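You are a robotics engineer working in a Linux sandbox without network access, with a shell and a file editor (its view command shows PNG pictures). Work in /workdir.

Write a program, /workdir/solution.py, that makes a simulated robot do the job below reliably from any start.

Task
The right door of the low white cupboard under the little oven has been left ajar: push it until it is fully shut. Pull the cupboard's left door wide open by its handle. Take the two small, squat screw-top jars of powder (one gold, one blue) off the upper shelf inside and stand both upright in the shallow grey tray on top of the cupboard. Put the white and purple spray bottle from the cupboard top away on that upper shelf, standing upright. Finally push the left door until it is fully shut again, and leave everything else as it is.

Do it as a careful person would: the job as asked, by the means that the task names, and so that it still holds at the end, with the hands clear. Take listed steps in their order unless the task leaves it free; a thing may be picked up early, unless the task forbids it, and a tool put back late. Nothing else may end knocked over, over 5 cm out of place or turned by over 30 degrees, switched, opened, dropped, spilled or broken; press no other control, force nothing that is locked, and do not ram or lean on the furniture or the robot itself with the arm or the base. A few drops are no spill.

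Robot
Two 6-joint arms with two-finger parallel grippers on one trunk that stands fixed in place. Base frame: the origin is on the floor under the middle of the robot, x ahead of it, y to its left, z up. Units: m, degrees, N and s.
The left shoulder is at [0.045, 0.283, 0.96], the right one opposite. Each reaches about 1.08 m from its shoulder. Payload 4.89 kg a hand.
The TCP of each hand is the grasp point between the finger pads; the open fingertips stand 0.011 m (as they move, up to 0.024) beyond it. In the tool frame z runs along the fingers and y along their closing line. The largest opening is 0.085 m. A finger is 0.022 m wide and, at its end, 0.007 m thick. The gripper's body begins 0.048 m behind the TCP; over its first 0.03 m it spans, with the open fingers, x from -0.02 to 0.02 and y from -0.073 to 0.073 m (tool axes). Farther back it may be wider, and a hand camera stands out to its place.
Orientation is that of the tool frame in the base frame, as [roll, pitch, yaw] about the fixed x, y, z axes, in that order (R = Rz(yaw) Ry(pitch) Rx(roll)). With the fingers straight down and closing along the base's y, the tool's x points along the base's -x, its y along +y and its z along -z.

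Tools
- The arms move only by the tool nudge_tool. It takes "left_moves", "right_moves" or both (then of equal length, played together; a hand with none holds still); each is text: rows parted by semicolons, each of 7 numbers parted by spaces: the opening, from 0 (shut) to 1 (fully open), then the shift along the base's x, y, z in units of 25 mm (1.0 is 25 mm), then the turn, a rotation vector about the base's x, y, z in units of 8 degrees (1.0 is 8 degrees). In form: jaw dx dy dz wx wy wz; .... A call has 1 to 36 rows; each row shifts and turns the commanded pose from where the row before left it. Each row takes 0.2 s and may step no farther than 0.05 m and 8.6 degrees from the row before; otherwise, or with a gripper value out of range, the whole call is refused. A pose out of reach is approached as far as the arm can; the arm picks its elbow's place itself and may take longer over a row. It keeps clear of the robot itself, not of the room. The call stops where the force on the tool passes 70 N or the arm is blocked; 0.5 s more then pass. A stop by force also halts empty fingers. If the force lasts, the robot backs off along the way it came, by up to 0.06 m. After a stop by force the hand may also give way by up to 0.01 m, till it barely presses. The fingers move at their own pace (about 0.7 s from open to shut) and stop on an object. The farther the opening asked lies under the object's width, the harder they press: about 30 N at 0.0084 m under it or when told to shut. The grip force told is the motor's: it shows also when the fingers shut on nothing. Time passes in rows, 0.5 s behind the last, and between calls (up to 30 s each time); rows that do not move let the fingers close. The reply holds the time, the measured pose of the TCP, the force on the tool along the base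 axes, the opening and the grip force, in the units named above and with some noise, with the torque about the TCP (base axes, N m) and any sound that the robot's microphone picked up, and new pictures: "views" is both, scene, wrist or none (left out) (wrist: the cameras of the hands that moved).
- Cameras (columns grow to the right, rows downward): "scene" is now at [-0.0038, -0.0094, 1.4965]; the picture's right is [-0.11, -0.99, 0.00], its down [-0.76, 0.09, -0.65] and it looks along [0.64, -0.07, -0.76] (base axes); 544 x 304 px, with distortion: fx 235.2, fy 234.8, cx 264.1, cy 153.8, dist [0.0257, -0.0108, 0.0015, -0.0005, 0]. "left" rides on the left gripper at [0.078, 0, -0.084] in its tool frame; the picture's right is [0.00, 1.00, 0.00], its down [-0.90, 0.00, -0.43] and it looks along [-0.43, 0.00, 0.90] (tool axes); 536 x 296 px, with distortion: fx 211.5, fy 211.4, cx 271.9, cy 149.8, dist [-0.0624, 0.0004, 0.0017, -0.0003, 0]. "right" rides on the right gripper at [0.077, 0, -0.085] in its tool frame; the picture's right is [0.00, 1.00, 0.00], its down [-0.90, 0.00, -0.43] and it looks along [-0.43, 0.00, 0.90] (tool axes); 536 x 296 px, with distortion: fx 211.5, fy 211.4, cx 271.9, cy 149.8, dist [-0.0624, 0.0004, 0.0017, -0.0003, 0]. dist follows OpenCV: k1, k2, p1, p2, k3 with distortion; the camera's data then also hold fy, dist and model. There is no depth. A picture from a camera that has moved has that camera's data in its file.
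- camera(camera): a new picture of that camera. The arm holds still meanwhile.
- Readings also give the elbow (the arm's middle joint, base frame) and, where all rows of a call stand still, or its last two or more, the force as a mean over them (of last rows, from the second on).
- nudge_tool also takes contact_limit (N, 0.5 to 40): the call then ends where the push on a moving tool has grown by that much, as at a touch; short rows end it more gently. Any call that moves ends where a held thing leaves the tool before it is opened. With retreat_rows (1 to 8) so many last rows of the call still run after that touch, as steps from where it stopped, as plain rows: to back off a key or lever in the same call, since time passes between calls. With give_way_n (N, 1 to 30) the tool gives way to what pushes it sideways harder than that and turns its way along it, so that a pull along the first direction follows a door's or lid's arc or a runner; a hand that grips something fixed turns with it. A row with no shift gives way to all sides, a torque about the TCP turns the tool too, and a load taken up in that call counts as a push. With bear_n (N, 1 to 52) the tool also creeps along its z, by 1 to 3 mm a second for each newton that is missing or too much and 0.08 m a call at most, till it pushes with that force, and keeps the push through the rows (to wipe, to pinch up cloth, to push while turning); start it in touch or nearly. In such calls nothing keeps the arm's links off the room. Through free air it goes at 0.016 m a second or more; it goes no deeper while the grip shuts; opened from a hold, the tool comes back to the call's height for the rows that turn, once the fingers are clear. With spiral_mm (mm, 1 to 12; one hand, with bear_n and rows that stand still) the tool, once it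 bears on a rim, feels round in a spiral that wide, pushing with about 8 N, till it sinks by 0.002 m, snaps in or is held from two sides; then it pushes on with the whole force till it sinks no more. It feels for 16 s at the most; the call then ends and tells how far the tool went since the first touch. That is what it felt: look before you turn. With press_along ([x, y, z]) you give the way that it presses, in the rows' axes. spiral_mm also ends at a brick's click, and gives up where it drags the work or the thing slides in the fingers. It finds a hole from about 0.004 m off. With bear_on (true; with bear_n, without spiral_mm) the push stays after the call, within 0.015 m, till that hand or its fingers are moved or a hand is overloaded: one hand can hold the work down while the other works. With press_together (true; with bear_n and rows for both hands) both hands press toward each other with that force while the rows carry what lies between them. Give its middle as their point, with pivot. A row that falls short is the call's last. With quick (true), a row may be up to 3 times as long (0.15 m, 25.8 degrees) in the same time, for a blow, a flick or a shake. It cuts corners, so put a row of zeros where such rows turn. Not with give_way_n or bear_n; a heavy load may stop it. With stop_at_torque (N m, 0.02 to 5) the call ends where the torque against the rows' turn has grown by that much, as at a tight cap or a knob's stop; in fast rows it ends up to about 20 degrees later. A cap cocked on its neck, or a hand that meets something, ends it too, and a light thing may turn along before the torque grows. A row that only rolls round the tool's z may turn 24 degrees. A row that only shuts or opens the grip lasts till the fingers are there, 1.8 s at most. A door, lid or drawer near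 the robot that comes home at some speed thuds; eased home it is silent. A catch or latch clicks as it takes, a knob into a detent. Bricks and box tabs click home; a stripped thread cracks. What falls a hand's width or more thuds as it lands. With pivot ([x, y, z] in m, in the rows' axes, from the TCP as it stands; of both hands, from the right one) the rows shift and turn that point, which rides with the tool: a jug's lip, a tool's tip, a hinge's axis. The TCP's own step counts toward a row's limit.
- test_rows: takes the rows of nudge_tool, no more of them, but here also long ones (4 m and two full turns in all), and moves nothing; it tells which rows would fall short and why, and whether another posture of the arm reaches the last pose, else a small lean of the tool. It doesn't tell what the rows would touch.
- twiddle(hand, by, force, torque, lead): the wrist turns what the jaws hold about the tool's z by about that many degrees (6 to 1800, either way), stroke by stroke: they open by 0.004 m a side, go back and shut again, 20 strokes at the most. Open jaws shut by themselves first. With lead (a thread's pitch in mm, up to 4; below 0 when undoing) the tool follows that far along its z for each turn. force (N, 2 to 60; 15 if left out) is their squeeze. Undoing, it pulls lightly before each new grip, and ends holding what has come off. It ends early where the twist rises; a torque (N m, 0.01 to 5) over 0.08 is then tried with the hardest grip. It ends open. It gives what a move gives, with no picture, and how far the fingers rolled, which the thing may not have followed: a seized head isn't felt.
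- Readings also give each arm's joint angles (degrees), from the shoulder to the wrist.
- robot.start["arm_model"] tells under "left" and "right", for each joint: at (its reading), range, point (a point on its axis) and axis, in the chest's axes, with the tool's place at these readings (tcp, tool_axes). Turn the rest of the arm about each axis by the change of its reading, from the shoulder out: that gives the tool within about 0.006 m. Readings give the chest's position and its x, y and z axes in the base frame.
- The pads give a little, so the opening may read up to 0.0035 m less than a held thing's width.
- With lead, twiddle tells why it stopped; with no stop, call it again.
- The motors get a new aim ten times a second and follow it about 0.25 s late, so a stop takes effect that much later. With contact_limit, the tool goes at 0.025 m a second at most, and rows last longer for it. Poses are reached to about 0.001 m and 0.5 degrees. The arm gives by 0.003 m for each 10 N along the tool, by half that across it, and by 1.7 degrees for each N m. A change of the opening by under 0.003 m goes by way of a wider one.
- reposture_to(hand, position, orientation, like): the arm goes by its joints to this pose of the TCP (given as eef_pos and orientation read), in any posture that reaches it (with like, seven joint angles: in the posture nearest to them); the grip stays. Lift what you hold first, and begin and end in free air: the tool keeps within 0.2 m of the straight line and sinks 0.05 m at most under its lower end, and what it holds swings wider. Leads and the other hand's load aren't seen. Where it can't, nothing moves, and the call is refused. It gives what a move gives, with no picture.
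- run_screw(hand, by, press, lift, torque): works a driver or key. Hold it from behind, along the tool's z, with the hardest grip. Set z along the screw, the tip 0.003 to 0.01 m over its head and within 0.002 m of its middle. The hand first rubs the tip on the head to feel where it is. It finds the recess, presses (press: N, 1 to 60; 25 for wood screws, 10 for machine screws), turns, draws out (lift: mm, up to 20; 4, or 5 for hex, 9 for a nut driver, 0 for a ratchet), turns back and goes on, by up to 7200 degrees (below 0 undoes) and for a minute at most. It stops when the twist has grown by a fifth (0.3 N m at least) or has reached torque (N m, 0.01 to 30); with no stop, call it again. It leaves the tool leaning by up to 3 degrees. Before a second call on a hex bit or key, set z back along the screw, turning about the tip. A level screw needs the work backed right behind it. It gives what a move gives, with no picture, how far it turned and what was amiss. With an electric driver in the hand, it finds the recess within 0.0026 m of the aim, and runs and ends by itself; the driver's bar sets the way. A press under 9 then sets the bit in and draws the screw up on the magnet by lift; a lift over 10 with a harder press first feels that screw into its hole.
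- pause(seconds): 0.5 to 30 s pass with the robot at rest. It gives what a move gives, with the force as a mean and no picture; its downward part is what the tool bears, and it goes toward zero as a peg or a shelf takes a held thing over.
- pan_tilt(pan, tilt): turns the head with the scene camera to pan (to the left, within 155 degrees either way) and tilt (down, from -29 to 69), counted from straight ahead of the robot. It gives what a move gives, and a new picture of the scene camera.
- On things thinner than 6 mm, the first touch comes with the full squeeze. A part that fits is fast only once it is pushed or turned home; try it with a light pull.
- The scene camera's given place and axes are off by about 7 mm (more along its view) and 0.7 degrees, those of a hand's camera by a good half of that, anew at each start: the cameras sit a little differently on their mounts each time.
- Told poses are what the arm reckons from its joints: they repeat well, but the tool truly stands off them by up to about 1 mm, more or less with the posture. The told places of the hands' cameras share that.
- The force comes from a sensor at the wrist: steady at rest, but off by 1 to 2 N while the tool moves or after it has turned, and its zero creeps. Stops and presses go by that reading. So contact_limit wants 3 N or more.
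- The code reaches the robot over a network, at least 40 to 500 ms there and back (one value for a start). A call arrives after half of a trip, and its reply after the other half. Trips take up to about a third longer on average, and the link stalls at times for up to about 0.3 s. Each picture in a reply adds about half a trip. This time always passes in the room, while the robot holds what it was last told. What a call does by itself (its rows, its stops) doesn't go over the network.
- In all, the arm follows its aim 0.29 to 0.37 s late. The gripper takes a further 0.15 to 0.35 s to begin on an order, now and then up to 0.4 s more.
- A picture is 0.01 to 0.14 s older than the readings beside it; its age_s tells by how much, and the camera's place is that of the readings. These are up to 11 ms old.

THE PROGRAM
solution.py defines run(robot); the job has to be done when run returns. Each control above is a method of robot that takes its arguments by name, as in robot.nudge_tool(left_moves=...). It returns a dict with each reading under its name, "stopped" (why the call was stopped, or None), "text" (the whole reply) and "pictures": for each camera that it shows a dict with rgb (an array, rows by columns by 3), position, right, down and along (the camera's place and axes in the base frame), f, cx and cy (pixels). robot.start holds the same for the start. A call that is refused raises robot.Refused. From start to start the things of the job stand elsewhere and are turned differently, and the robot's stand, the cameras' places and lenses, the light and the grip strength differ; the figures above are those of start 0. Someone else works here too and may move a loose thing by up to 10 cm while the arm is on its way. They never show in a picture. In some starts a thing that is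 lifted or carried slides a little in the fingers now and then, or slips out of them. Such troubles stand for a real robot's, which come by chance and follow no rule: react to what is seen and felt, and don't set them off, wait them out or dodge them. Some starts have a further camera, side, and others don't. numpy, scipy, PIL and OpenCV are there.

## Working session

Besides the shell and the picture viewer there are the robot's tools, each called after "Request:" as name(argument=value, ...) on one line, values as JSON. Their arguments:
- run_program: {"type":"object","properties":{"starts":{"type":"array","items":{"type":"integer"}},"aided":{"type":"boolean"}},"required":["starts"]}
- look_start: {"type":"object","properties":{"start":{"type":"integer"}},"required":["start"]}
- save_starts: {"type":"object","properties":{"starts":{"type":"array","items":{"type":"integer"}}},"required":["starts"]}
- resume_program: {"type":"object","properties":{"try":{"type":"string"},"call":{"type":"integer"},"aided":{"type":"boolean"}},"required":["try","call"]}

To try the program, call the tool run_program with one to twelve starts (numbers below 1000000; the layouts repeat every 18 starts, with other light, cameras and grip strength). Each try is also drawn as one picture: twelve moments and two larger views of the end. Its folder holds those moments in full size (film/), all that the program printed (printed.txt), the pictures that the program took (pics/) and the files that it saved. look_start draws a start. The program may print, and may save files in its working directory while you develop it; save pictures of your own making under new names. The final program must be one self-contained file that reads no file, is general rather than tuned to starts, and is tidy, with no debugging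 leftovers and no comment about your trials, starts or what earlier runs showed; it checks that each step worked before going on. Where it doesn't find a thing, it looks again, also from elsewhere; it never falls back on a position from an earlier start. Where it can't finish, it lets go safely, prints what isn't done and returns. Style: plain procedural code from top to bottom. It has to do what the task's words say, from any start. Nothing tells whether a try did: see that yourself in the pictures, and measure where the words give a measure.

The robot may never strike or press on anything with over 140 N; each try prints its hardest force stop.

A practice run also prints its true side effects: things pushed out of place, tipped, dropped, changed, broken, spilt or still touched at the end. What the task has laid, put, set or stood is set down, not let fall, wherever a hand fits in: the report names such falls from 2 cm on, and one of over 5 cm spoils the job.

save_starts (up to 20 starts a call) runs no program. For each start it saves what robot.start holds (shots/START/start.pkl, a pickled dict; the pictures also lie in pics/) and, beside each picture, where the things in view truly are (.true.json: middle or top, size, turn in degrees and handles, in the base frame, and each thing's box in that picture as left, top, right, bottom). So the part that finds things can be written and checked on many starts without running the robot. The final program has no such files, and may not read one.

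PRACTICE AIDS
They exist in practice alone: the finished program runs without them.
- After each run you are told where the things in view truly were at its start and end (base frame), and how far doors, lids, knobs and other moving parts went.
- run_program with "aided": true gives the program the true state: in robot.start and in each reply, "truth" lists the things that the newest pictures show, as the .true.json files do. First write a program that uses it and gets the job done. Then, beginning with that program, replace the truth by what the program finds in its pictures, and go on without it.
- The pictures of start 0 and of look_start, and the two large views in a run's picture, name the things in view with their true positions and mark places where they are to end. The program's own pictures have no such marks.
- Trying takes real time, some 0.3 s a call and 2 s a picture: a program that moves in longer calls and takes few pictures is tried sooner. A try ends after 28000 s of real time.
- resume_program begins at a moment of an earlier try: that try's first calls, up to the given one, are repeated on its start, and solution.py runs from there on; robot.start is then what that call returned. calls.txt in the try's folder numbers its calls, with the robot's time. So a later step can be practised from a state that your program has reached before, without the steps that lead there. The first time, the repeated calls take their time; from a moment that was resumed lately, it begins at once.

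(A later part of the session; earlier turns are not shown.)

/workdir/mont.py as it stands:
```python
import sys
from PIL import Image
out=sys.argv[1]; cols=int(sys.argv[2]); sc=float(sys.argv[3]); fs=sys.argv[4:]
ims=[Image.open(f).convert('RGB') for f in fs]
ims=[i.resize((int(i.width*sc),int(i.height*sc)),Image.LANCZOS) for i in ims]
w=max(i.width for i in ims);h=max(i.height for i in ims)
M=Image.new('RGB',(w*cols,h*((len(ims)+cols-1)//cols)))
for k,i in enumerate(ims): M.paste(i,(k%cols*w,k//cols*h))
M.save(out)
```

View /workdir/v/a.png

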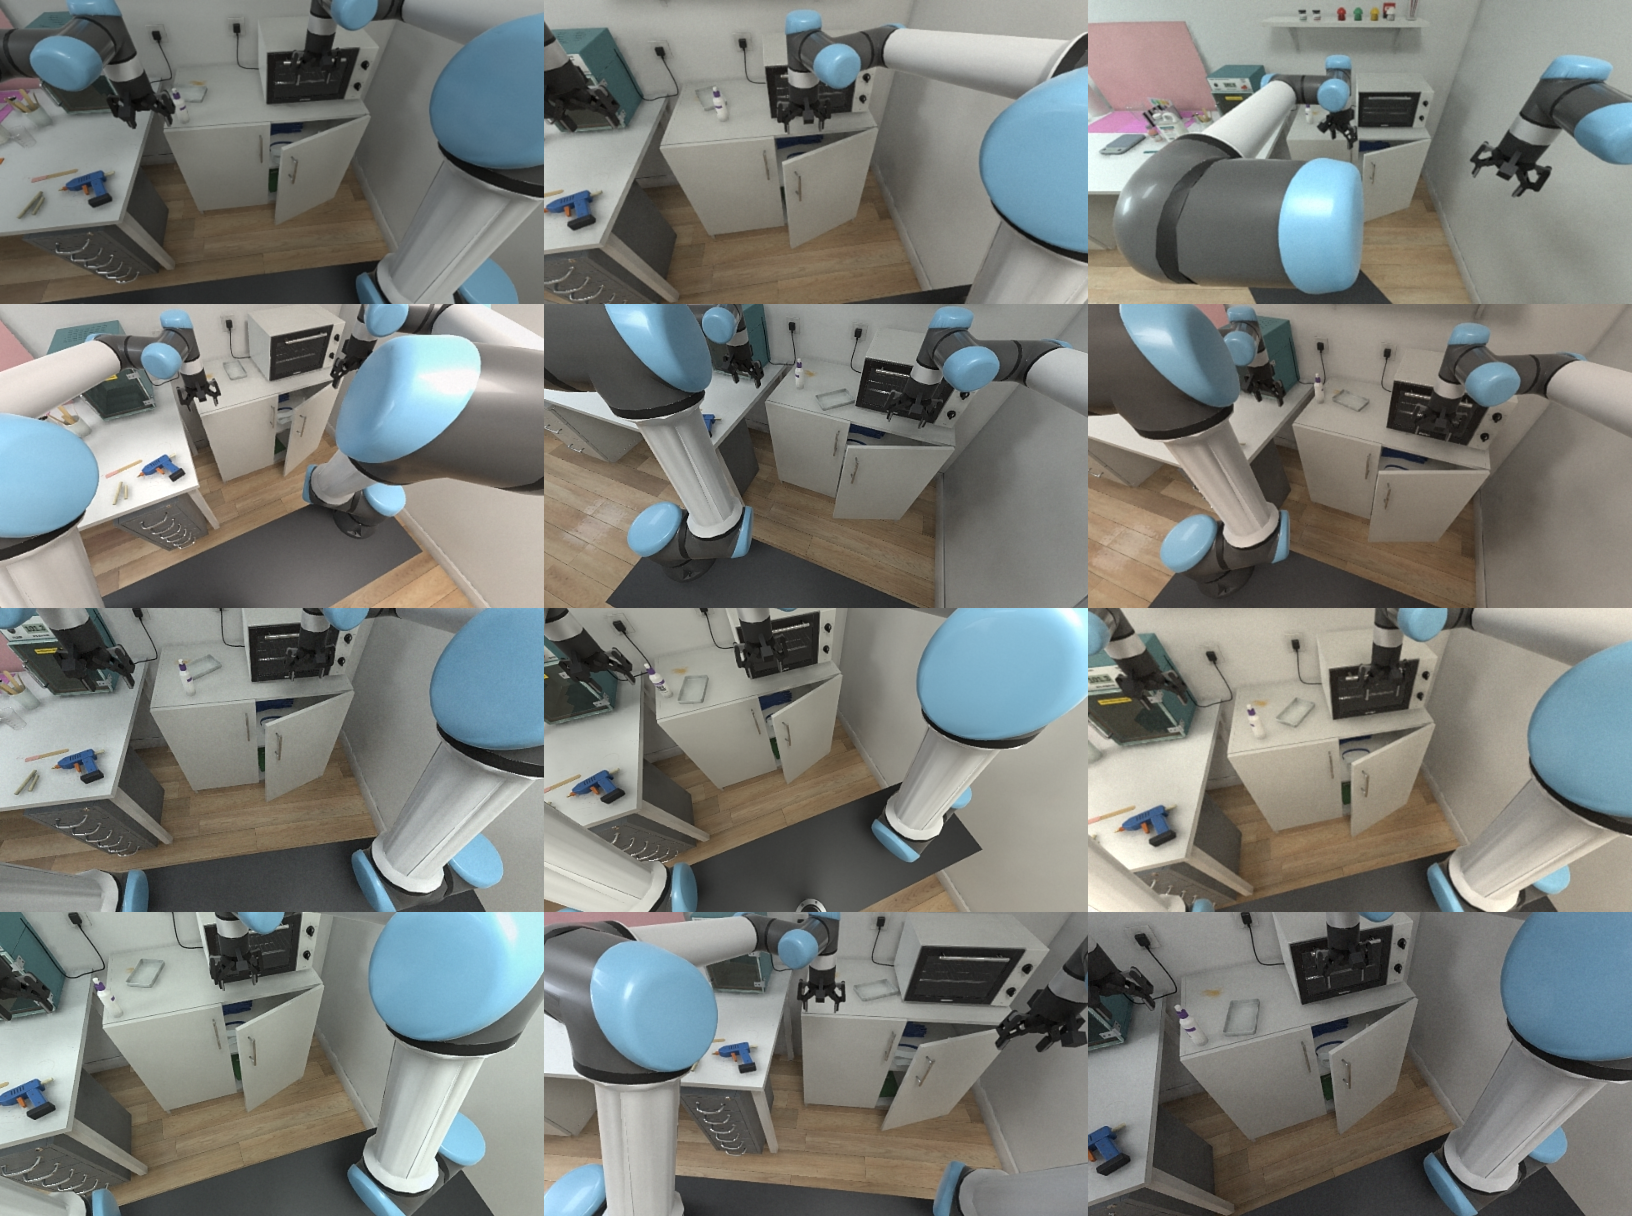

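View /workdir/v/b.png

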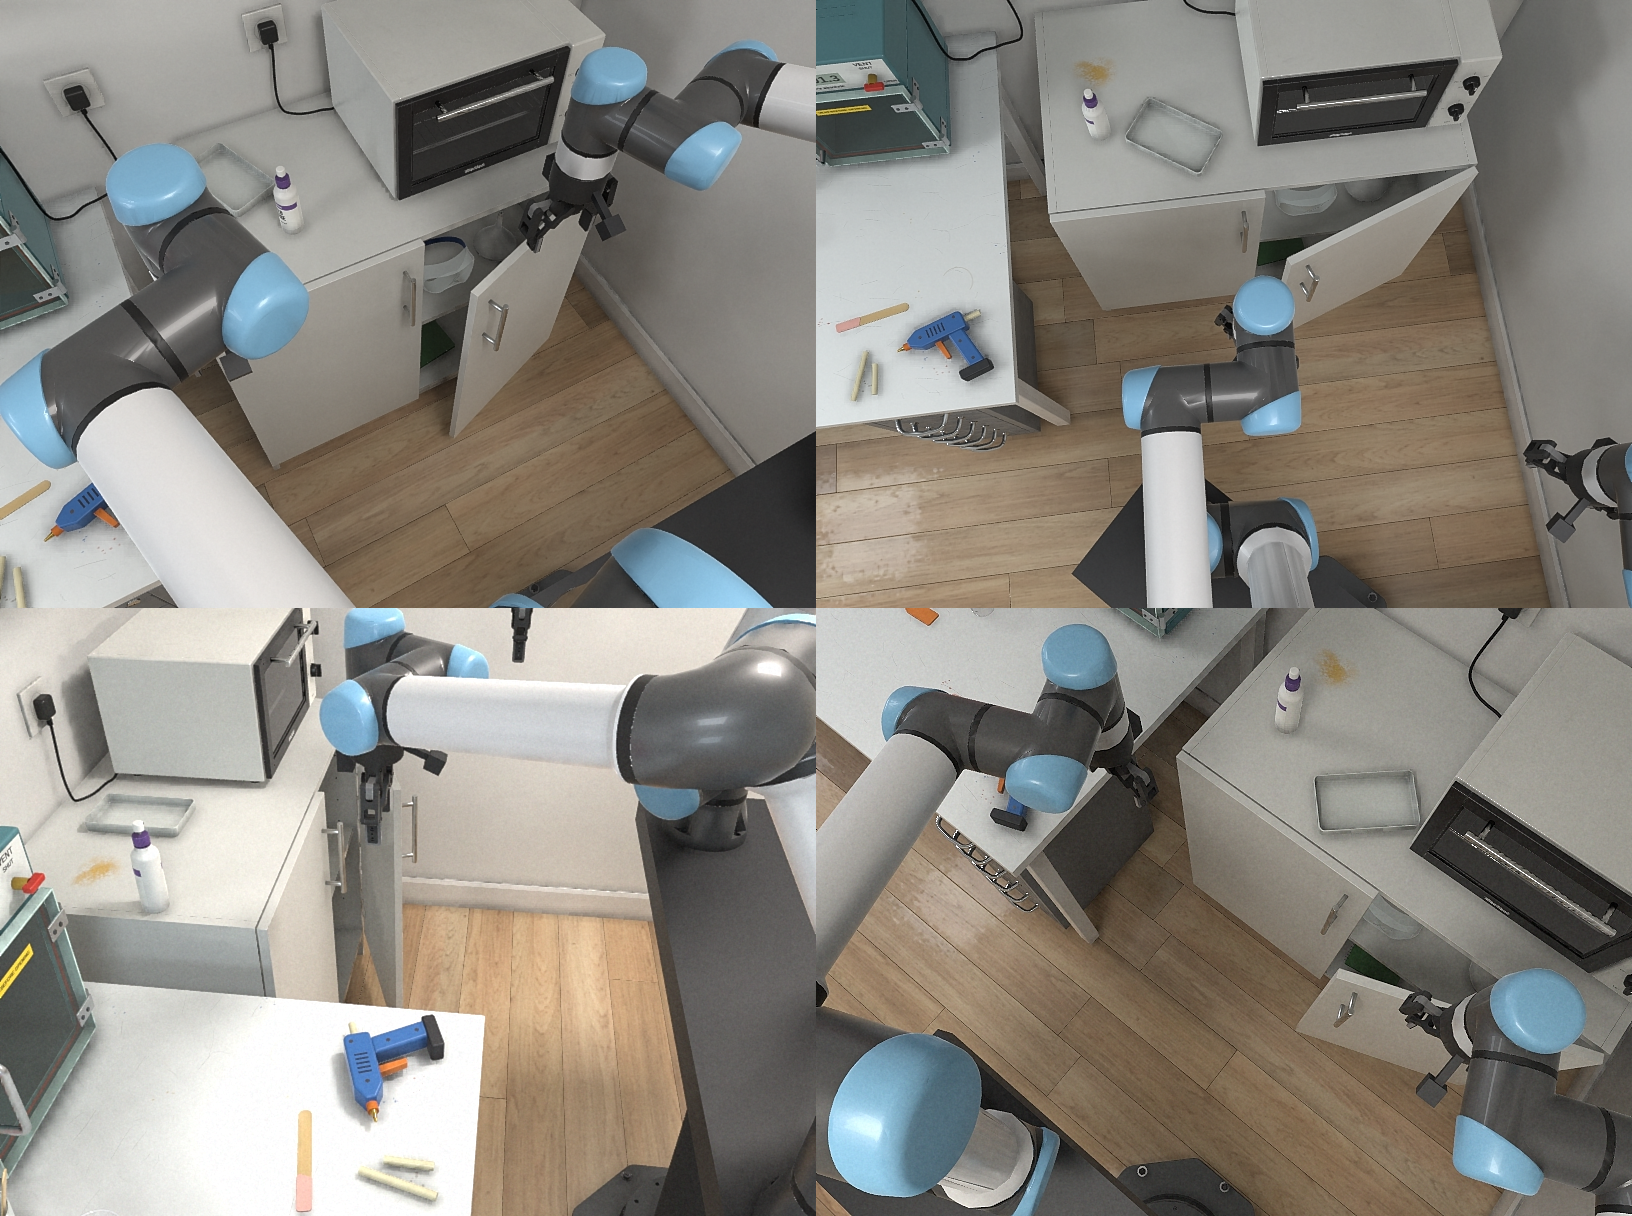

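```bash
cd /workdir; cat > dv.py <<'E'
"""dev helpers (not part of the solution)"""
import json,glob,pickle,numpy as np,cv2
def truth(s):
    T={}
    for f in glob.glob(f'shots/{s}/pics/*.true.json'):
        for t in json.load(open(f))['things']: T[t['name']]=t
    return T
def frame(s):
    T=truth(s%18); a=np.array(T['left cupboard door']['pivot'][:2]); b=np.array(T['right cupboard door']['pivot'][:2])
    d=a-b; yaw=np.arctan2(-d[0],d[1]); c=(a+b)/2
    return np.array([c[0],c[1],yaw])
def M(fr):
    c,s=np.cos(fr[2]),np.sin(fr[2]); return np.array([[c,-s,0,fr[0]],[s,c,0,fr[1]],[0,0,1,0],[0,0,0,1]])
def load(path):
    p=json.load(open(path[:-4]+'.json')); p={k:(np.array(v,float) if isinstance(v,list) else v) for k,v in p.items()}
    p['rgb']=cv2.imread(path)[:,:,::-1].copy(); return p
def toroom(p,fr):
    T=np.linalg.inv(M(fr)); q=dict(p); q['position']=T[:3,:3]@p['position']+T[:3,3]
    for k in('right','down','along'): q[k]=T[:3,:3]@p[k]
    return q
def proj(p,X):
    X=np.asarray(X,float)-p['position']; z=X@p['along']; x=X@p['right']/z; y=X@p['down']/z
    k1,k2,p1,p2,k3=p.get('dist',np.zeros(5)); r=x*x+y*y; g=1+k1*r+k2*r*r
    u=x*g+2*p1*x*y+p2*(r+2*x*x); v=y*g+p1*(r+2*y*y)+2*p2*x*y
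    return np.stack([p['f']*u+p['cx'],p.get('fy',p['f'])*v+p['cy']],-1),(z>0.02)&(r<3.2)
def ray(p,uv):
    K=np.array([[p['f'],0,p['cx']],[0,p.get('fy',p['f']),p['cy']],[0,0,1]])
    n=cv2.undistortPointsIter(np.array(uv,float).reshape(-1,1,2),K,np.array(p.get('dist',np.zeros(5)),float),None,None,(3,50,1e-9)).reshape(-1,2)
    d=n[:,:1]*p['right']+n[:,1:]*p['down']+p['along']; return d/np.linalg.norm(d,axis=1,keepdims=True)
def hit(p,uv,val,ax=2):
    d=ray(p,uv); return p['position']+d*((val-p['position'][ax])/d[:,ax])[:,None]
def tri(obs):
    A=np.zeros((3,3));b=np.zeros(3)
    for p,uv in obs:
        d=ray(p,uv)[0];P=np.eye(3)-np.outer(d,d);A+=P;b+=P@p['position']
    X=np.linalg.solve(A,b);return X,[np.round(proj(p,X)[0]-uv,1) for p,uv in obs]
def boxedges(b):
    x0,x1,y0,y1,z0,z1=b;E=[]
    for y in(y0,y1):
        for z in(z0,z1):E.append(((x0,y,z),(x1,y,z)))
    for x in(x0,x1):
        for z in(z0,z1):E.append(((x,y0,z),(x,y1,z)))
        for y in(y0,y1):E.append(((x,y,z0),(x,y,z1)))
    return E
def draw(p,edges,sc=2,col=(255,0,0),im=None):
    if im is None: im=cv2.resize(p['rgb'],None,fx=sc,fy=sc,interpolation=cv2.INTER_CUBIC)
    for a,b in edges:
        uv,ok=proj(p,np.linspace(a,b,40));uv=((uv+.5)*sc-.5)*16
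        for i in range(39):
            if ok[i] and ok[i+1] and abs(uv[i:i+2]).max()<1e6: cv2.line(im,tuple(uv[i].astype(int)),tuple(uv[i+1].astype(int)),col,1,cv2.LINE_AA,4)
    return im
def save(n,im): cv2.imwrite(n,np.ascontiguousarray(im[:,:,::-1]))
def grid(ims,cols):
    h=max(i.shape[0] for i in ims);w=max(i.shape[1] for i in ims);G=np.zeros((h*((len(ims)+cols-1)//cols),w*cols,3),np.uint8)
    for k,i in enumerate(ims):G[k//cols*h:k//cols*h+i.shape[0],k%cols*w:k%cols*w+i.shape[1]]=i
    return G
np.set_printoptions(precision=4,suppress=True,linewidth=170)
E
python3 mont.py v/b.png 3 0.7 shots/{6,7,8,9,12,13,14,15,16}/pics/000_side.png
python3 -c "
from dv import *
for s in range(18):
    T=truth(s);fr=frame(s);I=np.linalg.inv(M(fr))
    f=lambda n:(I@np.r_[T[n]['centre'],1])[:2]
    print(s,fr,'robot',I[:2,3],'tray',f('drying tray'),round(T['drying tray']['yaw']-np.degrees(fr[2])),'spray',f('mould release spray'))
A={}
for s in range(18):
    I=np.linalg.inv(M(frame(s)))
    for n,t in truth(s).items(): A[n]=((I@np.r_[t.get('centre',t.get('top')),1])[:3],t.get('size'))
for n in A: print(n,A[n])
"
```

```text
0 [ 0.742  -0.1305 -0.    ] robot [-0.742   0.1305] tray [0.244  0.3755] -103 spray [0.058  0.3665]
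1 [ 0.792   0.0195 -0.    ] robot [-0.792  -0.0195] tray [0.326  0.2905] 22 spray [0.156  0.2155]
2 [0.687  0.716  0.7854] robot [-0.9921 -0.0205] tray [0.152  0.1747] 56 spray [0.1895 0.3281]
3 [ 0.792  -0.4805 -0.    ] robot [-0.792   0.4805] tray [0.32   0.1545] -1 spray [0.195  0.4145]
4 [ 0.792   0.1195 -0.    ] robot [-0.792  -0.1195] tray [0.135  0.1175] -48 spray [0.181  0.3285]
5 [ 0.692   0.1195 -0.    ] robot [-0.692  -0.1195] tray [0.277  0.2415] -106 spray [0.221  0.3975]
6 [ 0.792  -0.0805 -0.    ] robot [-0.792   0.0805] tray [0.267  0.2405] -57 spray [0.092  0.2805]
7 [ 0.792  -0.0805 -0.    ] robot [-0.792   0.0805] tray [0.149  0.2745] 164 spray [0.161  0.3925]
8 [ 0.692  -0.1305 -0.    ] robot [-0.692   0.1305] tray [0.213  0.1625] -36 spray [0.091  0.3195]
9 [ 0.792  -0.0805 -0.    ] robot [-0.792   0.0805] tray [0.288  0.2815] 158 spray [0.059  0.3965]
10 [ 0.842  -0.3305 -0.    ] robot [-0.842   0.3305] tray [0.198  0.1215] -67 spray [0.246  0.3365]
11 [ 0.692  -0.1305 -0.    ] robot [-0.692   0.1305] tray [0.13   0.2285] -14 spray [0.061  0.3775]
12 [ 0.642  -0.2305 -0.    ] robot [-0.642   0.2305] tray [0.094  0.2705] 19 spray [0.051  0.4275]
13 [ 0.742  -0.0805 -0.    ] robot [-0.742   0.0805] tray [0.317  0.3365] 167 spray [0.085  0.3335]
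14 [ 0.792  -0.0805 -0.    ] robot [-0.792   0.0805] tray [0.223  0.2195] -132 spray [0.047  0.3715]
15 [ 0.842   0.0695 -0.    ] robot [-0.842  -0.0695] tray [0.209  0.1715] 29 spray [0.271  0.3355]
16 [ 0.692  -0.1805 -0.    ] robot [-0.692   0.1805] tray [0.35   0.2265] -102 spray [0.084  0.4025]
17 [ 0.742  -0.0805 -0.    ] robot [-0.742   0.0805] tray [0.257  0.1395] -174 spray [0.079  0.3105]
right cupboard door (array([-0.068 , -0.2345,  0.441 ]), None)
left cupboard door (array([0.009 , 0.2245, 0.441 ]), None)
drying tray (array([0.257 , 0.1395, 0.811 ]), [0.18, 0.11, 0.022])
mould release spray (array([0.079 , 0.3105, 0.87  ]), [0.044, 0.044, 0.14])
clay oven door (array([ 0.11  , -0.1705,  0.943 ]), None)
spray button (array([0.079 , 0.3105, 0.954 ]), None)
clay oven temperature dial (array([ 0.096 , -0.3915,  0.992 ]), None)
clay oven timer dial (array([ 0.096 , -0.3915,  0.894 ]), None)
cordless glue gun (array([-0.239 ,  0.6755,  0.766 ]), [0.178, 0.136, 0.032])
glue gun trigger (array([-0.232 ,  0.6835,  0.766 ]), None)
top cupboard shelf (array([0.257 , 0.0005, 0.449 ]), [0.856, 0.444])
degasser vent valve (array([0.202 , 0.6985, 1.046 ]), None)
degasser door (array([0.206 , 0.7875, 0.889 ]), None)
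degasser pump key (array([0.216 , 0.8715, 1.052 ]), None)
```

View /workdir/v/b.png

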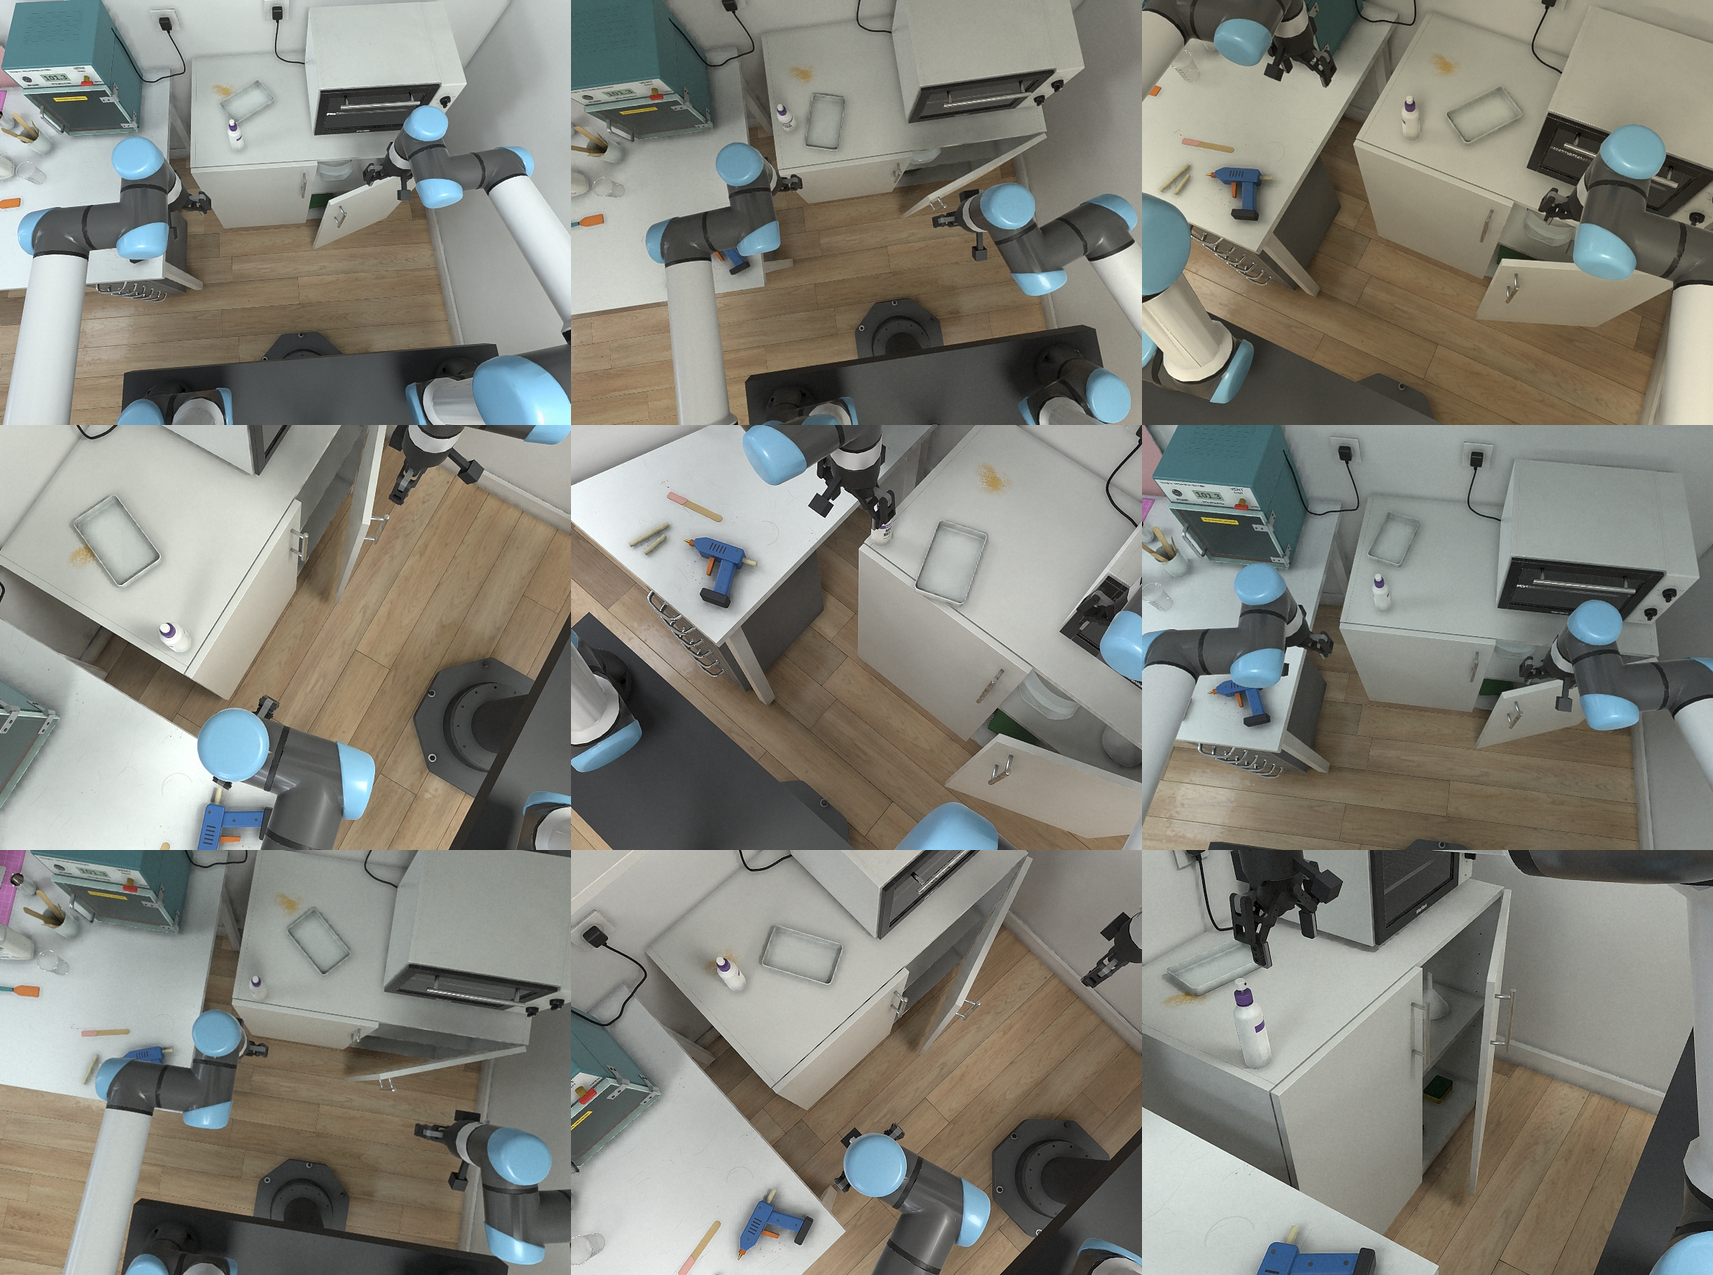

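```bash
cd /workdir; cat > t1.py <<'E'
from dv import *
def P(s,c='side'): return toroom(load(f'shots/{s}/pics/000_{c}.png'),frame(s))
p=P(2)
print('cup top',hit(p,[(1037-816,14),(1049-816,213),(1477-816,164)],0.8))
print('desk',hit(p,[(1018-816,402),(995-816,56),(0,428)],0.75))
print('wall floor',hit(p,[(1470-816,250),(1550-816,600)],0.0))
p3=P(3);p1=P(1);p4=P(4)
print('desk',hit(p3,[(485,1016-608),(90,982-608)],0.75))
print('oven FLT',tri([(p,(1258-816,78)),(p1,(393,102)),(p3,(253,661-608))]))
print('oven BLT',tri([(p1,(320,5)),(p3,(90,657-608)),(p4,(1563-816,635-608))]))
print('oven FRT',tri([(p1,(604,36)),(p,(1501-816,56))]))
q=load('shots/6/pics/000_side.png');q7=load('shots/7/pics/000_side.png')
print('beam',hit(q,[(125/.7,373/.7),(497/.7,345/.7)],0.797),hit(q7,[((747-571)/.7,378/.7),((1088-571)/.7,326/.7)],0.797))
B=[(0.02,0.5,-.45,.45,0.08,0.8),(0,.018,.002,.448,.083,.797),(.11,.44,-.44,.02,.81,1.08),(-.37,.5,.55,1.8,.72,.75),(.2,.48,.62,.95,.75,1.1)]
E=sum((boxedges(b) for b in B),[])+[((-.038,.0465,.59),(-.038,.0465,.75))]
save('v/a.png',grid([draw(P(s),E,1) for s in(2,3,13,16)],2))
E
python3 t1.py
```

```text
cup top [[ 0.4978  0.451   0.8   ]
 [ 0.0234  0.4526  0.8   ]
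 [ 0.0266 -0.4406  0.8   ]]
desk [[-0.3488  0.547   0.75  ]
 [ 0.4377  0.5606  0.75  ]
 [-0.3527  0.9433  0.75  ]]
wall floor [[ 0.0873 -0.6917  0.    ]
 [-0.9483 -0.7036  0.    ]]
desk [[-0.3445  0.5496  0.75  ]
 [ 0.2696  0.5533  0.75  ]]
oven FLT (array([0.1197, 0.0172, 1.0662]), [array([ 1.3, -0.1]), array([-2.3, -2.6]), array([2.3, 2. ])])
oven BLT (array([0.4342, 0.0115, 1.0557]), [array([2.1, 1.6]), array([3. , 2.4]), array([ 2.7, -7.6])])
oven FRT (array([ 0.1205, -0.4237,  1.05  ]), [array([-0.7, -0.3]), array([0.5, 0.5])])
beam [[ 0.1675  0.5541  0.797 ]
 [ 0.1595 -0.546   0.797 ]] [[ 0.1752  0.5443  0.797 ]
 [ 0.1801 -0.5354  0.797 ]]
```

View /workdir/v/a.png

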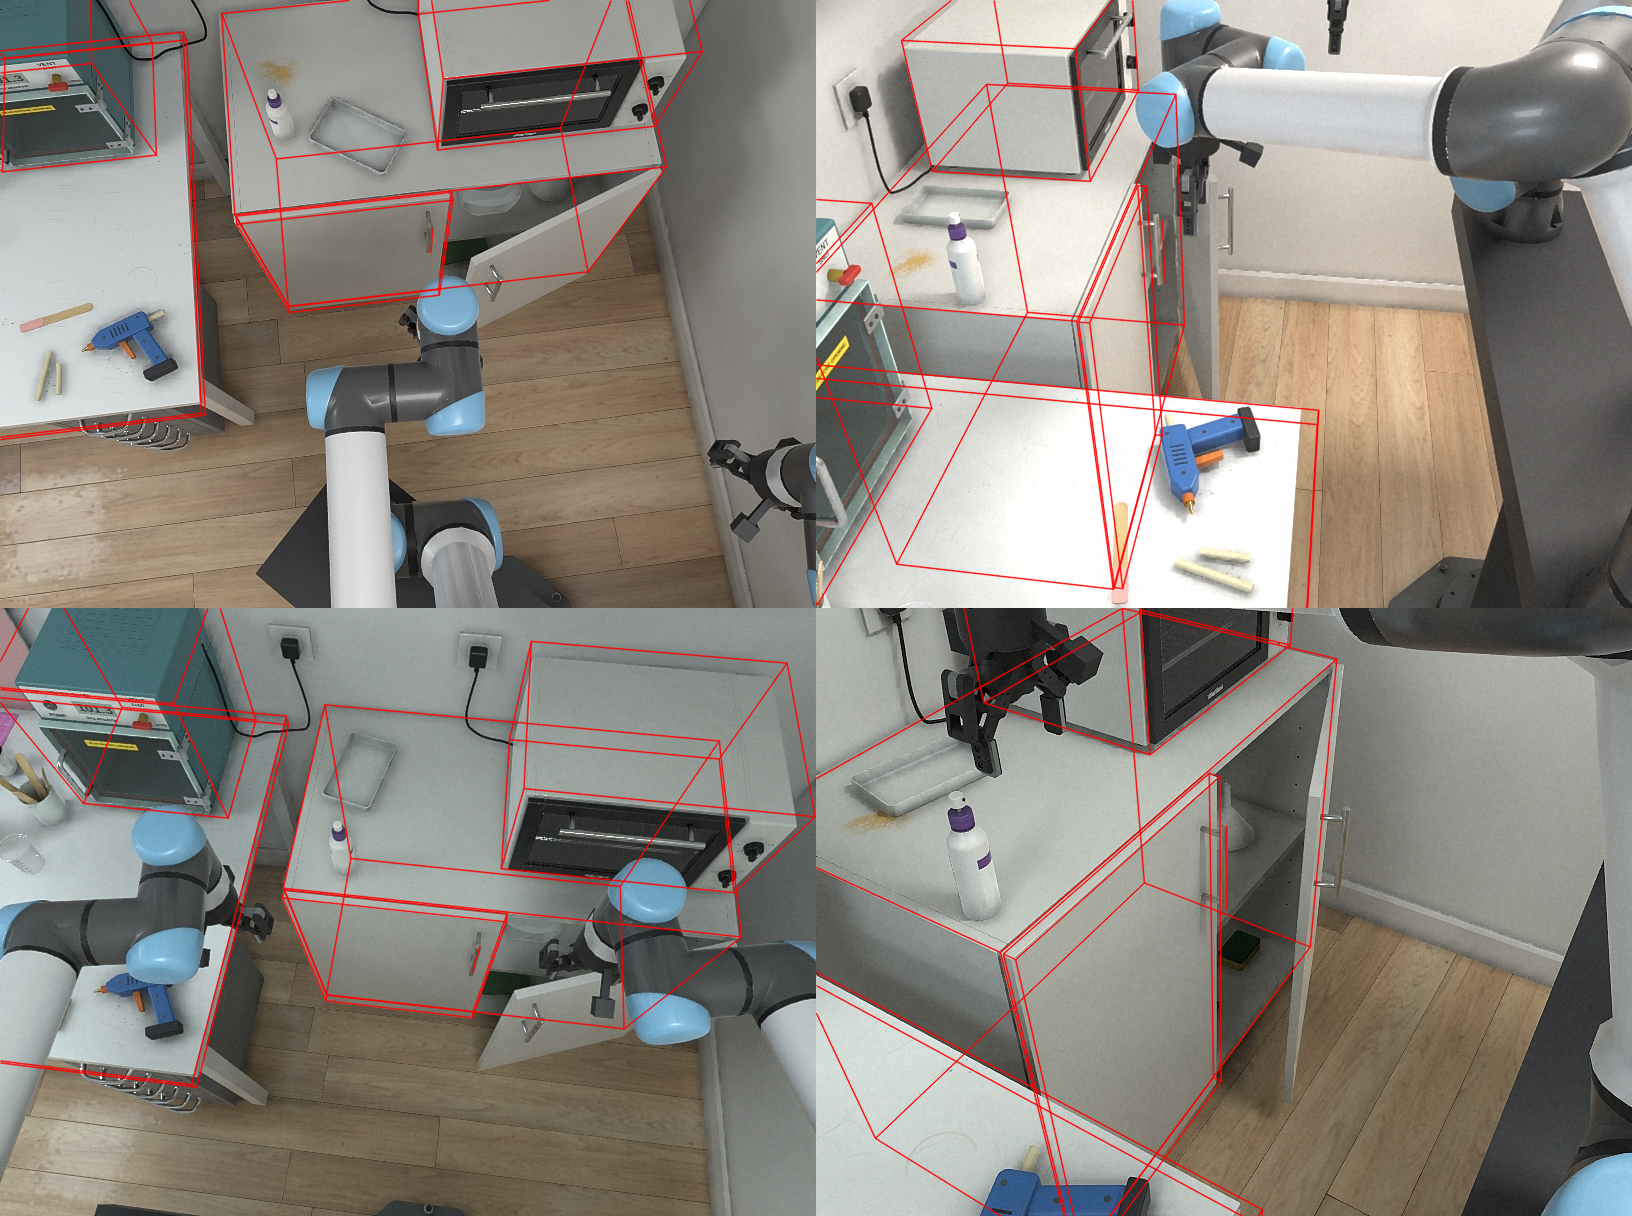

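```bash
cd /workdir; mkdir -p src; cat > src/a_model.py <<'E'
"""Swap two jars in a cupboard for a spray bottle, and leave both its doors shut.

All places are in the room frame: its origin is on the floor under the middle of the shut doors' front,
x runs into the cupboard, y to the left and z up. Lengths are in m and angles in radians unless named.
"""
import cv2
import numpy as np
from scipy import ndimage
from scipy.optimize import least_squares
from scipy.spatial.transform import Rotation

DEG = np.pi / 180
UP = np.array([0.0, 0.0, 1.0])
SIDE = {"left": 1, "right": -1}
OTHER = {"left": "right", "right": "left"}

# The furniture, as boxes (x0, x1, y0, y1, z0, z1).
TOP_Z, SHELF_Z = 0.8, 0.449
FURNITURE = {
    "floor": (-4, 1, -1, 4, -1, 0),
    "back wall": (0.5, 1, -1, 4, 0, 3),
    "side wall": (-4, 1, -1, -0.7, 0, 3),
    "wall shelf": (0.3, 0.5, -0.5, 0.55, 1.34, 1.7),
    "top": (0.02, 0.5, -0.45, 0.45, 0.78, TOP_Z),
    "left side": (0.02, 0.5, 0.43, 0.45, 0, TOP_Z),
    "right side": (0.02, 0.5, -0.45, -0.43, 0, TOP_Z),
    "shelf": (0.035, 0.5, -0.43, 0.43, 0.43, SHELF_Z),
    "plinth": (0.02, 0.5, -0.45, 0.45, 0, 0.1),
    "oven": (0.105, 0.44, -0.43, 0.018, TOP_Z, 1.065),
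    "oven controls": (0.055, 0.11, -0.42, 0.0, 0.86, 1.055),
    "plug": (0.44, 0.5, 0.0, 0.19, TOP_Z, 1.06),
    "desk": (-0.35, 0.45, 0.55, 2.4, 0.72, 0.75),
    "drawers": (-0.35, 0.45, 0.57, 1.15, 0, 0.72),
    "glue gun": (-0.33, 0.2, 0.58, 1.0, 0.75, 0.79),
    "desk things": (-0.3, 0.45, 0.98, 2.4, 0.75, 1.0),
    "degasser": (0.15, 0.5, 0.62, 0.96, 0.75, 1.11),
}
HINGE_Y, DOOR_WIDTH, DOOR_THICK, DOOR_LOW, DOOR_HIGH = 0.4485, 0.447, 0.018, 0.083, 0.798
HANDLE_ALONG, HANDLE_OUT, HANDLE_Z, HANDLE_HALF, HANDLE_RADIUS = 0.402, 0.038, 0.67, 0.08, 0.006

# The arms.
SHOULDER = np.array([0.06, 0.42, 0.96])
UPPER_ARM, FOREARM, WRIST_OFFSET, WRIST_LINK, TOOL_LENGTH = 0.425, 0.392, 0.134, 0.1, 0.242
JOINT_LOW = np.array([-165, -85, 12, -62, 14, -172]) * DEG
JOINT_HIGH = np.array([165, 109, 160, 269, 164, 172]) * DEG
FULL_OPENING = 0.085
TRUNK = {"beam": (-0.13, 0.175, -0.55, 0.55, 0.75, 0.8), "post": (-0.1, 0.1, -0.1, 0.1, 0, 0.8),
         "head": (-0.15, 0.04, -0.08, 0.08, 0.8, 1.58)}


class Failed(Exception):
    """A step could not be done."""


# ---------------------------------------------------------------- geometry

def turn_z(angle):
    c, s = np.cos(angle), np.sin(angle)
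    o = np.zeros_like(c)
    return np.stack([np.stack([c, -s, o], -1), np.stack([s, c, o], -1), np.stack([o, o, o + 1], -1)], -2)


def vec(x, y, z):
    return np.stack(np.broadcast_arrays(x, y, z), -1).astype(float)


def dot(a, b):
    return np.sum(a * b, -1)


def norm(a):
    return np.linalg.norm(a, axis=-1)


def wrap(angle):
    return (angle + np.pi) % (2 * np.pi) - np.pi


def combinations(*axes):
    return np.stack(np.meshgrid(*axes, indexing="ij"), -1).reshape(-1, len(axes))


def hand_axes(yaw, pitch, flip):
    """Tool axes for fingers that head along yaw, dip by pitch and close level; flip 1 has the camera on top."""
    yaw, pitch, flip = np.broadcast_arrays(yaw, pitch, flip)
    z = vec(np.cos(yaw) * np.cos(pitch), np.sin(yaw) * np.cos(pitch), -np.sin(pitch))
    y = vec(np.sin(yaw) * flip, -np.cos(yaw) * flip, 0)
    return np.stack([np.cross(y, z), y, z], -1)


def door_point(door, angle, along, out, z):
    """The point so far along a door from its hinge and so far out of its front, with the door open by angle."""
    s, c = np.sin(angle), np.cos(angle)
    return vec(-along * s - out * c, SIDE[door] * (HINGE_Y - along * c + out * s), z)


def box(limits, origin=(0, 0), yaw=0.0):
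    """A box as (centre, half sizes, yaw), from its limits in a frame that is shifted and turned."""
    limits = np.reshape(limits, (3, 2))
    centre = turn_z(yaw) @ limits.mean(1) + [origin[0], origin[1], 0]
    return np.r_[centre, abs(limits[:, 1] - limits[:, 0]) / 2, yaw]


def door_boxes(door, angle):
    s = SIDE[door]
    leaf = (0, DOOR_THICK, 0, -s * DOOR_WIDTH, DOOR_LOW, DOOR_HIGH)
    handle = (-HANDLE_OUT - HANDLE_RADIUS, 0, -s * HANDLE_ALONG - HANDLE_RADIUS, -s * HANDLE_ALONG + HANDLE_RADIUS,
              HANDLE_Z - HANDLE_HALF, HANDLE_Z + HANDLE_HALF)
    return {door + " door": box(leaf, (0, s * HINGE_Y), -s * angle),
            door + " handle": box(handle, (0, s * HINGE_Y), -s * angle)}


def box_distance(points, b):
    x, y, z = points[..., 0] - b[0], points[..., 1] - b[1], points[..., 2] - b[2]
    if b[6]:
        x, y = x * np.cos(b[6]) + y * np.sin(b[6]), y * np.cos(b[6]) - x * np.sin(b[6])
    x, y, z = abs(x) - b[3], abs(y) - b[4], abs(z) - b[5]
    outside = np.sqrt(np.maximum(x, 0) ** 2 + np.maximum(y, 0) ** 2 + np.maximum(z, 0) ** 2)
    return outside + np.minimum(np.maximum(np.maximum(x, y), z), 0)


# ---------------------------------------------------------------- the arms

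def shoulder(world, hand):
    x, y, yaw = world["stand"]
    return turn_z(yaw) @ (SHOULDER * [1, SIDE[hand], 1]) + [x, y, 0]


def link_axes(world, hand, q):
    """Directions of the wrist's offset, upper arm, forearm and wrist link, and the tool's x, y and z."""
    s = SIDE[hand]
    heading = world["stand"][2] - s * q[..., 0]
    ahead, aside = vec(np.cos(heading), np.sin(heading), 0), s * vec(np.sin(heading), -np.cos(heading), 0)
    wrist = q[..., 1:2] + q[..., 2:3] - q[..., 3:4] + np.pi / 2
    upper, fore, link, across = (ahead * np.sin(a) + UP * np.cos(a)
                                 for a in (q[..., 1:2], q[..., 1:2] + q[..., 2:3], wrist, wrist + np.pi / 2))
    z = aside * np.cos(q[..., 4:5]) + across * np.sin(q[..., 4:5])
    x = s * np.cross(z, link) * np.sin(q[..., 5:6]) - link * np.cos(q[..., 5:6])
    return np.stack([aside, upper, fore, link, x, np.cross(z, x), z], -2)


def tool_pose(world, hand, q):
    axes = link_axes(world, hand, q)
    lengths = np.array([WRIST_OFFSET, UPPER_ARM, FOREARM, WRIST_LINK, 0, 0, TOOL_LENGTH])
    return shoulder(world, hand) + lengths @ axes, np.swapaxes(axes[..., 4:, :], -1, -2)


def joints_for(world, hand, place, axes):
    """Joint angles for tool poses. Poses out of reach give angles outside the joints' ranges."""
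    s = SIDE[hand]
    x, z = axes[..., 0], axes[..., 2]
    centre = place - TOOL_LENGTH * z - shoulder(world, hand)
    radius = np.maximum(norm(centre[..., :2]), WRIST_OFFSET)
    heading = np.arctan2(centre[..., 1], centre[..., 0]) + s * np.arcsin(WRIST_OFFSET / radius)
    ahead, aside = vec(np.cos(heading), np.sin(heading), 0), s * vec(np.sin(heading), -np.cos(heading), 0)
    wrist = np.arctan2(-z[..., 2], dot(z, ahead))
    link = ahead * np.sin(wrist)[..., None] + UP * np.cos(wrist)[..., None]
    out, high = dot(centre, ahead) - WRIST_LINK * np.sin(wrist), centre[..., 2] - WRIST_LINK * np.cos(wrist)
    bend = (out ** 2 + high ** 2 - UPPER_ARM ** 2 - FOREARM ** 2) / (2 * UPPER_ARM * FOREARM)
    elbow = np.arccos(np.clip(bend, -1, 1))
    lift = np.arctan2(out, high) - np.arctan2(FOREARM * np.sin(elbow), UPPER_ARM + FOREARM * np.cos(elbow))
    middle = (JOINT_LOW[3] + JOINT_HIGH[3]) / 2
    return np.stack([wrap(s * (world["stand"][2] - heading)), wrap(lift), elbow,
                     wrap(lift + elbow + np.pi / 2 - wrist - middle) + middle,
                     np.arccos(np.clip(dot(z, aside), -1, 1)),
                     np.arctan2(s * dot(x, np.cross(z, link)), -dot(x, link))], -1)


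def joint_room(q):
    """How far a posture is from the joints' limits and from folding over the shoulder; below 0 it is barred."""
    wrist = q[..., 1] + q[..., 2] - q[..., 3] + np.pi / 2
    out = UPPER_ARM * np.sin(q[..., 1]) + FOREARM * np.sin(q[..., 1] + q[..., 2]) + WRIST_LINK * np.sin(wrist)
    return np.minimum(np.minimum(q - JOINT_LOW, JOINT_HIGH - q).min(-1), 4 * (out - 0.08))


def body_balls(opening, load=()):
    """Balls that cover an arm and its load: their weights on the link axes, radii and part names."""
    balls = [([0.138, t, 0, 0, 0, 0, 0], 0.065, "upper") for t in np.linspace(0, 0.36, 7)]
    balls += [([t, UPPER_ARM, 0, 0, 0, 0, 0], 0.075, "upper") for t in (0.02, 0.09, 0.16)]
    balls += [([0.007, UPPER_ARM, t, 0, 0, 0, 0], 0.052, "fore") for t in np.linspace(0.07, 0.345, 7)]
    balls += [([t, UPPER_ARM, FOREARM, 0, 0, 0, 0], 0.054, "wrist") for t in (-0.02, 0.03, 0.08)]
    balls += [([WRIST_OFFSET, UPPER_ARM, FOREARM, t, 0, 0, 0], 0.054, "wrist") for t in (-0.027, 0.015, 0.055)]
    half = opening / 2
    reach = np.sqrt(0.0575 ** 2 - (half - 0.0055) ** 2) - 0.044
    tool = [(0, 0, z, 0.054, "wrist") for z in (-0.27, -0.225, -0.18)]
    tool += [(0, 0, -0.145, 0.047, "palm"), (0, 0, -0.11, 0.046, "palm"), (0.05, 0, -0.115, 0.02, "palm"),
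             (0.083, 0, -0.096, 0.031, "palm")]
    for s in (1, -1):
        tool += [(0, s * 0.022, -0.08, 0.025, "palm"), (0, s * (0.046 + 0.2 * half), 1.5 * reach - 0.083, 0.018, "palm"),
                 (0, s * (0.032 + 0.6 * half), reach - 0.058, 0.017, "palm"),
                 (0, s * (0.012 + 0.55 * half), reach - 0.058, 0.021, "finger")]
        for t in (1, -1):
            tool += [(t * 0.008, s * (half + 0.004), reach + 0.008, 0.0048, "tip"),
                     (t * 0.007, s * (half + 0.004), reach - 0.004, 0.006, "tip"),
                     (t * 0.005, s * (half + 0.008), reach - 0.018, 0.009, "finger"),
                     (t * 0.009, s * (half + 0.010), reach - 0.033, 0.011, "finger"),
                     (t * 0.004, s * (half + 0.023), reach - 0.039, 0.011, "finger")]
    tool += [(*ball, "load") for ball in load]
    balls += [([WRIST_OFFSET, UPPER_ARM, FOREARM, WRIST_LINK, x, y, TOOL_LENGTH + z], r, part)
              for x, y, z, r, part in tool]
    return tuple(np.array(column) for column in zip(*balls))

E
cat > t2.py <<'E'
from dv import *
import dv
exec(open('src/a_model.py').read())
w={'stand':np.zeros(3)}
ims=[]
for s in range(18):
    d=pickle.load(open(f'shots/{s}/start.pkl','rb'))
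    if s in(16,3,1,9):
        p=load(f'shots/{s}/pics/000_side.png');sc=2;im=cv2.resize(p['rgb'],None,fx=sc,fy=sc,interpolation=cv2.INTER_CUBIC);im=(255*(im/255)**.6).astype(np.uint8)
    for h in SIDE:
        q=np.delete(d[h+'_joint angles'],2)*DEG
        P,R=tool_pose(w,h,q);Rm=Rotation.from_euler('xyz',d[h+'_orientation'],degrees=True).as_matrix()
        if s<4:print(h,(P-d[h+'_eef_pos'])*1000,Rotation.from_matrix(R@Rm.T).magnitude()/DEG,(joints_for(w,h,np.array(d[h+'_eef_pos']),Rm)-q)/DEG)
        if s in(16,3,1,9):
            W,r,part=body_balls(.085);C=shoulder(w,h)+W@link_axes(w,h,q);uv,ok=proj(p,C)
            for c,u,o,rr in zip(C,uv,ok,r):
                if o: cv2.circle(im,tuple((u*sc).astype(int)),int(sc*rr*p['f']/((c-p['position'])@p['along'])),(255,0,0),1)
    if s==16: ims.append(im[:500,100:800])
    if s==3: ims.append(im[:500,550:1250])
    if s==1: ims.append(im[50:550,900:1600])
    if s==9: ims.append(im[:500,930:1630])
save('v/a.png',grid(ims,2))
E
python3 t2.py
```

```text
left [-0.0115  0.2527 -0.2788] 0.09999999999999652 [-0.0208 -0.016  -0.0235 -0.0284 -0.0994 -0.0208]
right [-0.2879  0.2642  0.1609] 0.0916328913585332 [-0.0248 -0.0177  0.0695  0.1431  0.008  -0.0248]
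left [0.084  0.1896 0.4756] 0.14142134726242955 [ 0.0198  0.0476  0.0009 -0.0515  0.     -0.0802]
right [ 0.3658 -0.2618 -0.0642] 1.746885732279449e-14 [ 0.037  -0.0224  0.019  -0.0034  0.      0.037 ]
left [0.0226 0.2945 0.1897] 0.09999999999999512 [ 0.04    0.0483 -0.0215 -0.0732  0.      0.04  ]
right [ 0.1104  0.1546 -0.0839] 1.7273407327087556e-14 [-0.0058 -0.0271  0.0225 -0.0045  0.     -0.0058]
left [-0.3046  0.3967  0.085 ] 1.1068763568768046e-14 [ 0.0151  0.0735 -0.1054 -0.0319  0.      0.0151]
right [0.3282 0.3448 0.0269] 0.011767836539496042 [-0.0823 -0.031   0.0238 -0.0113 -0.0115 -0.0817]
```

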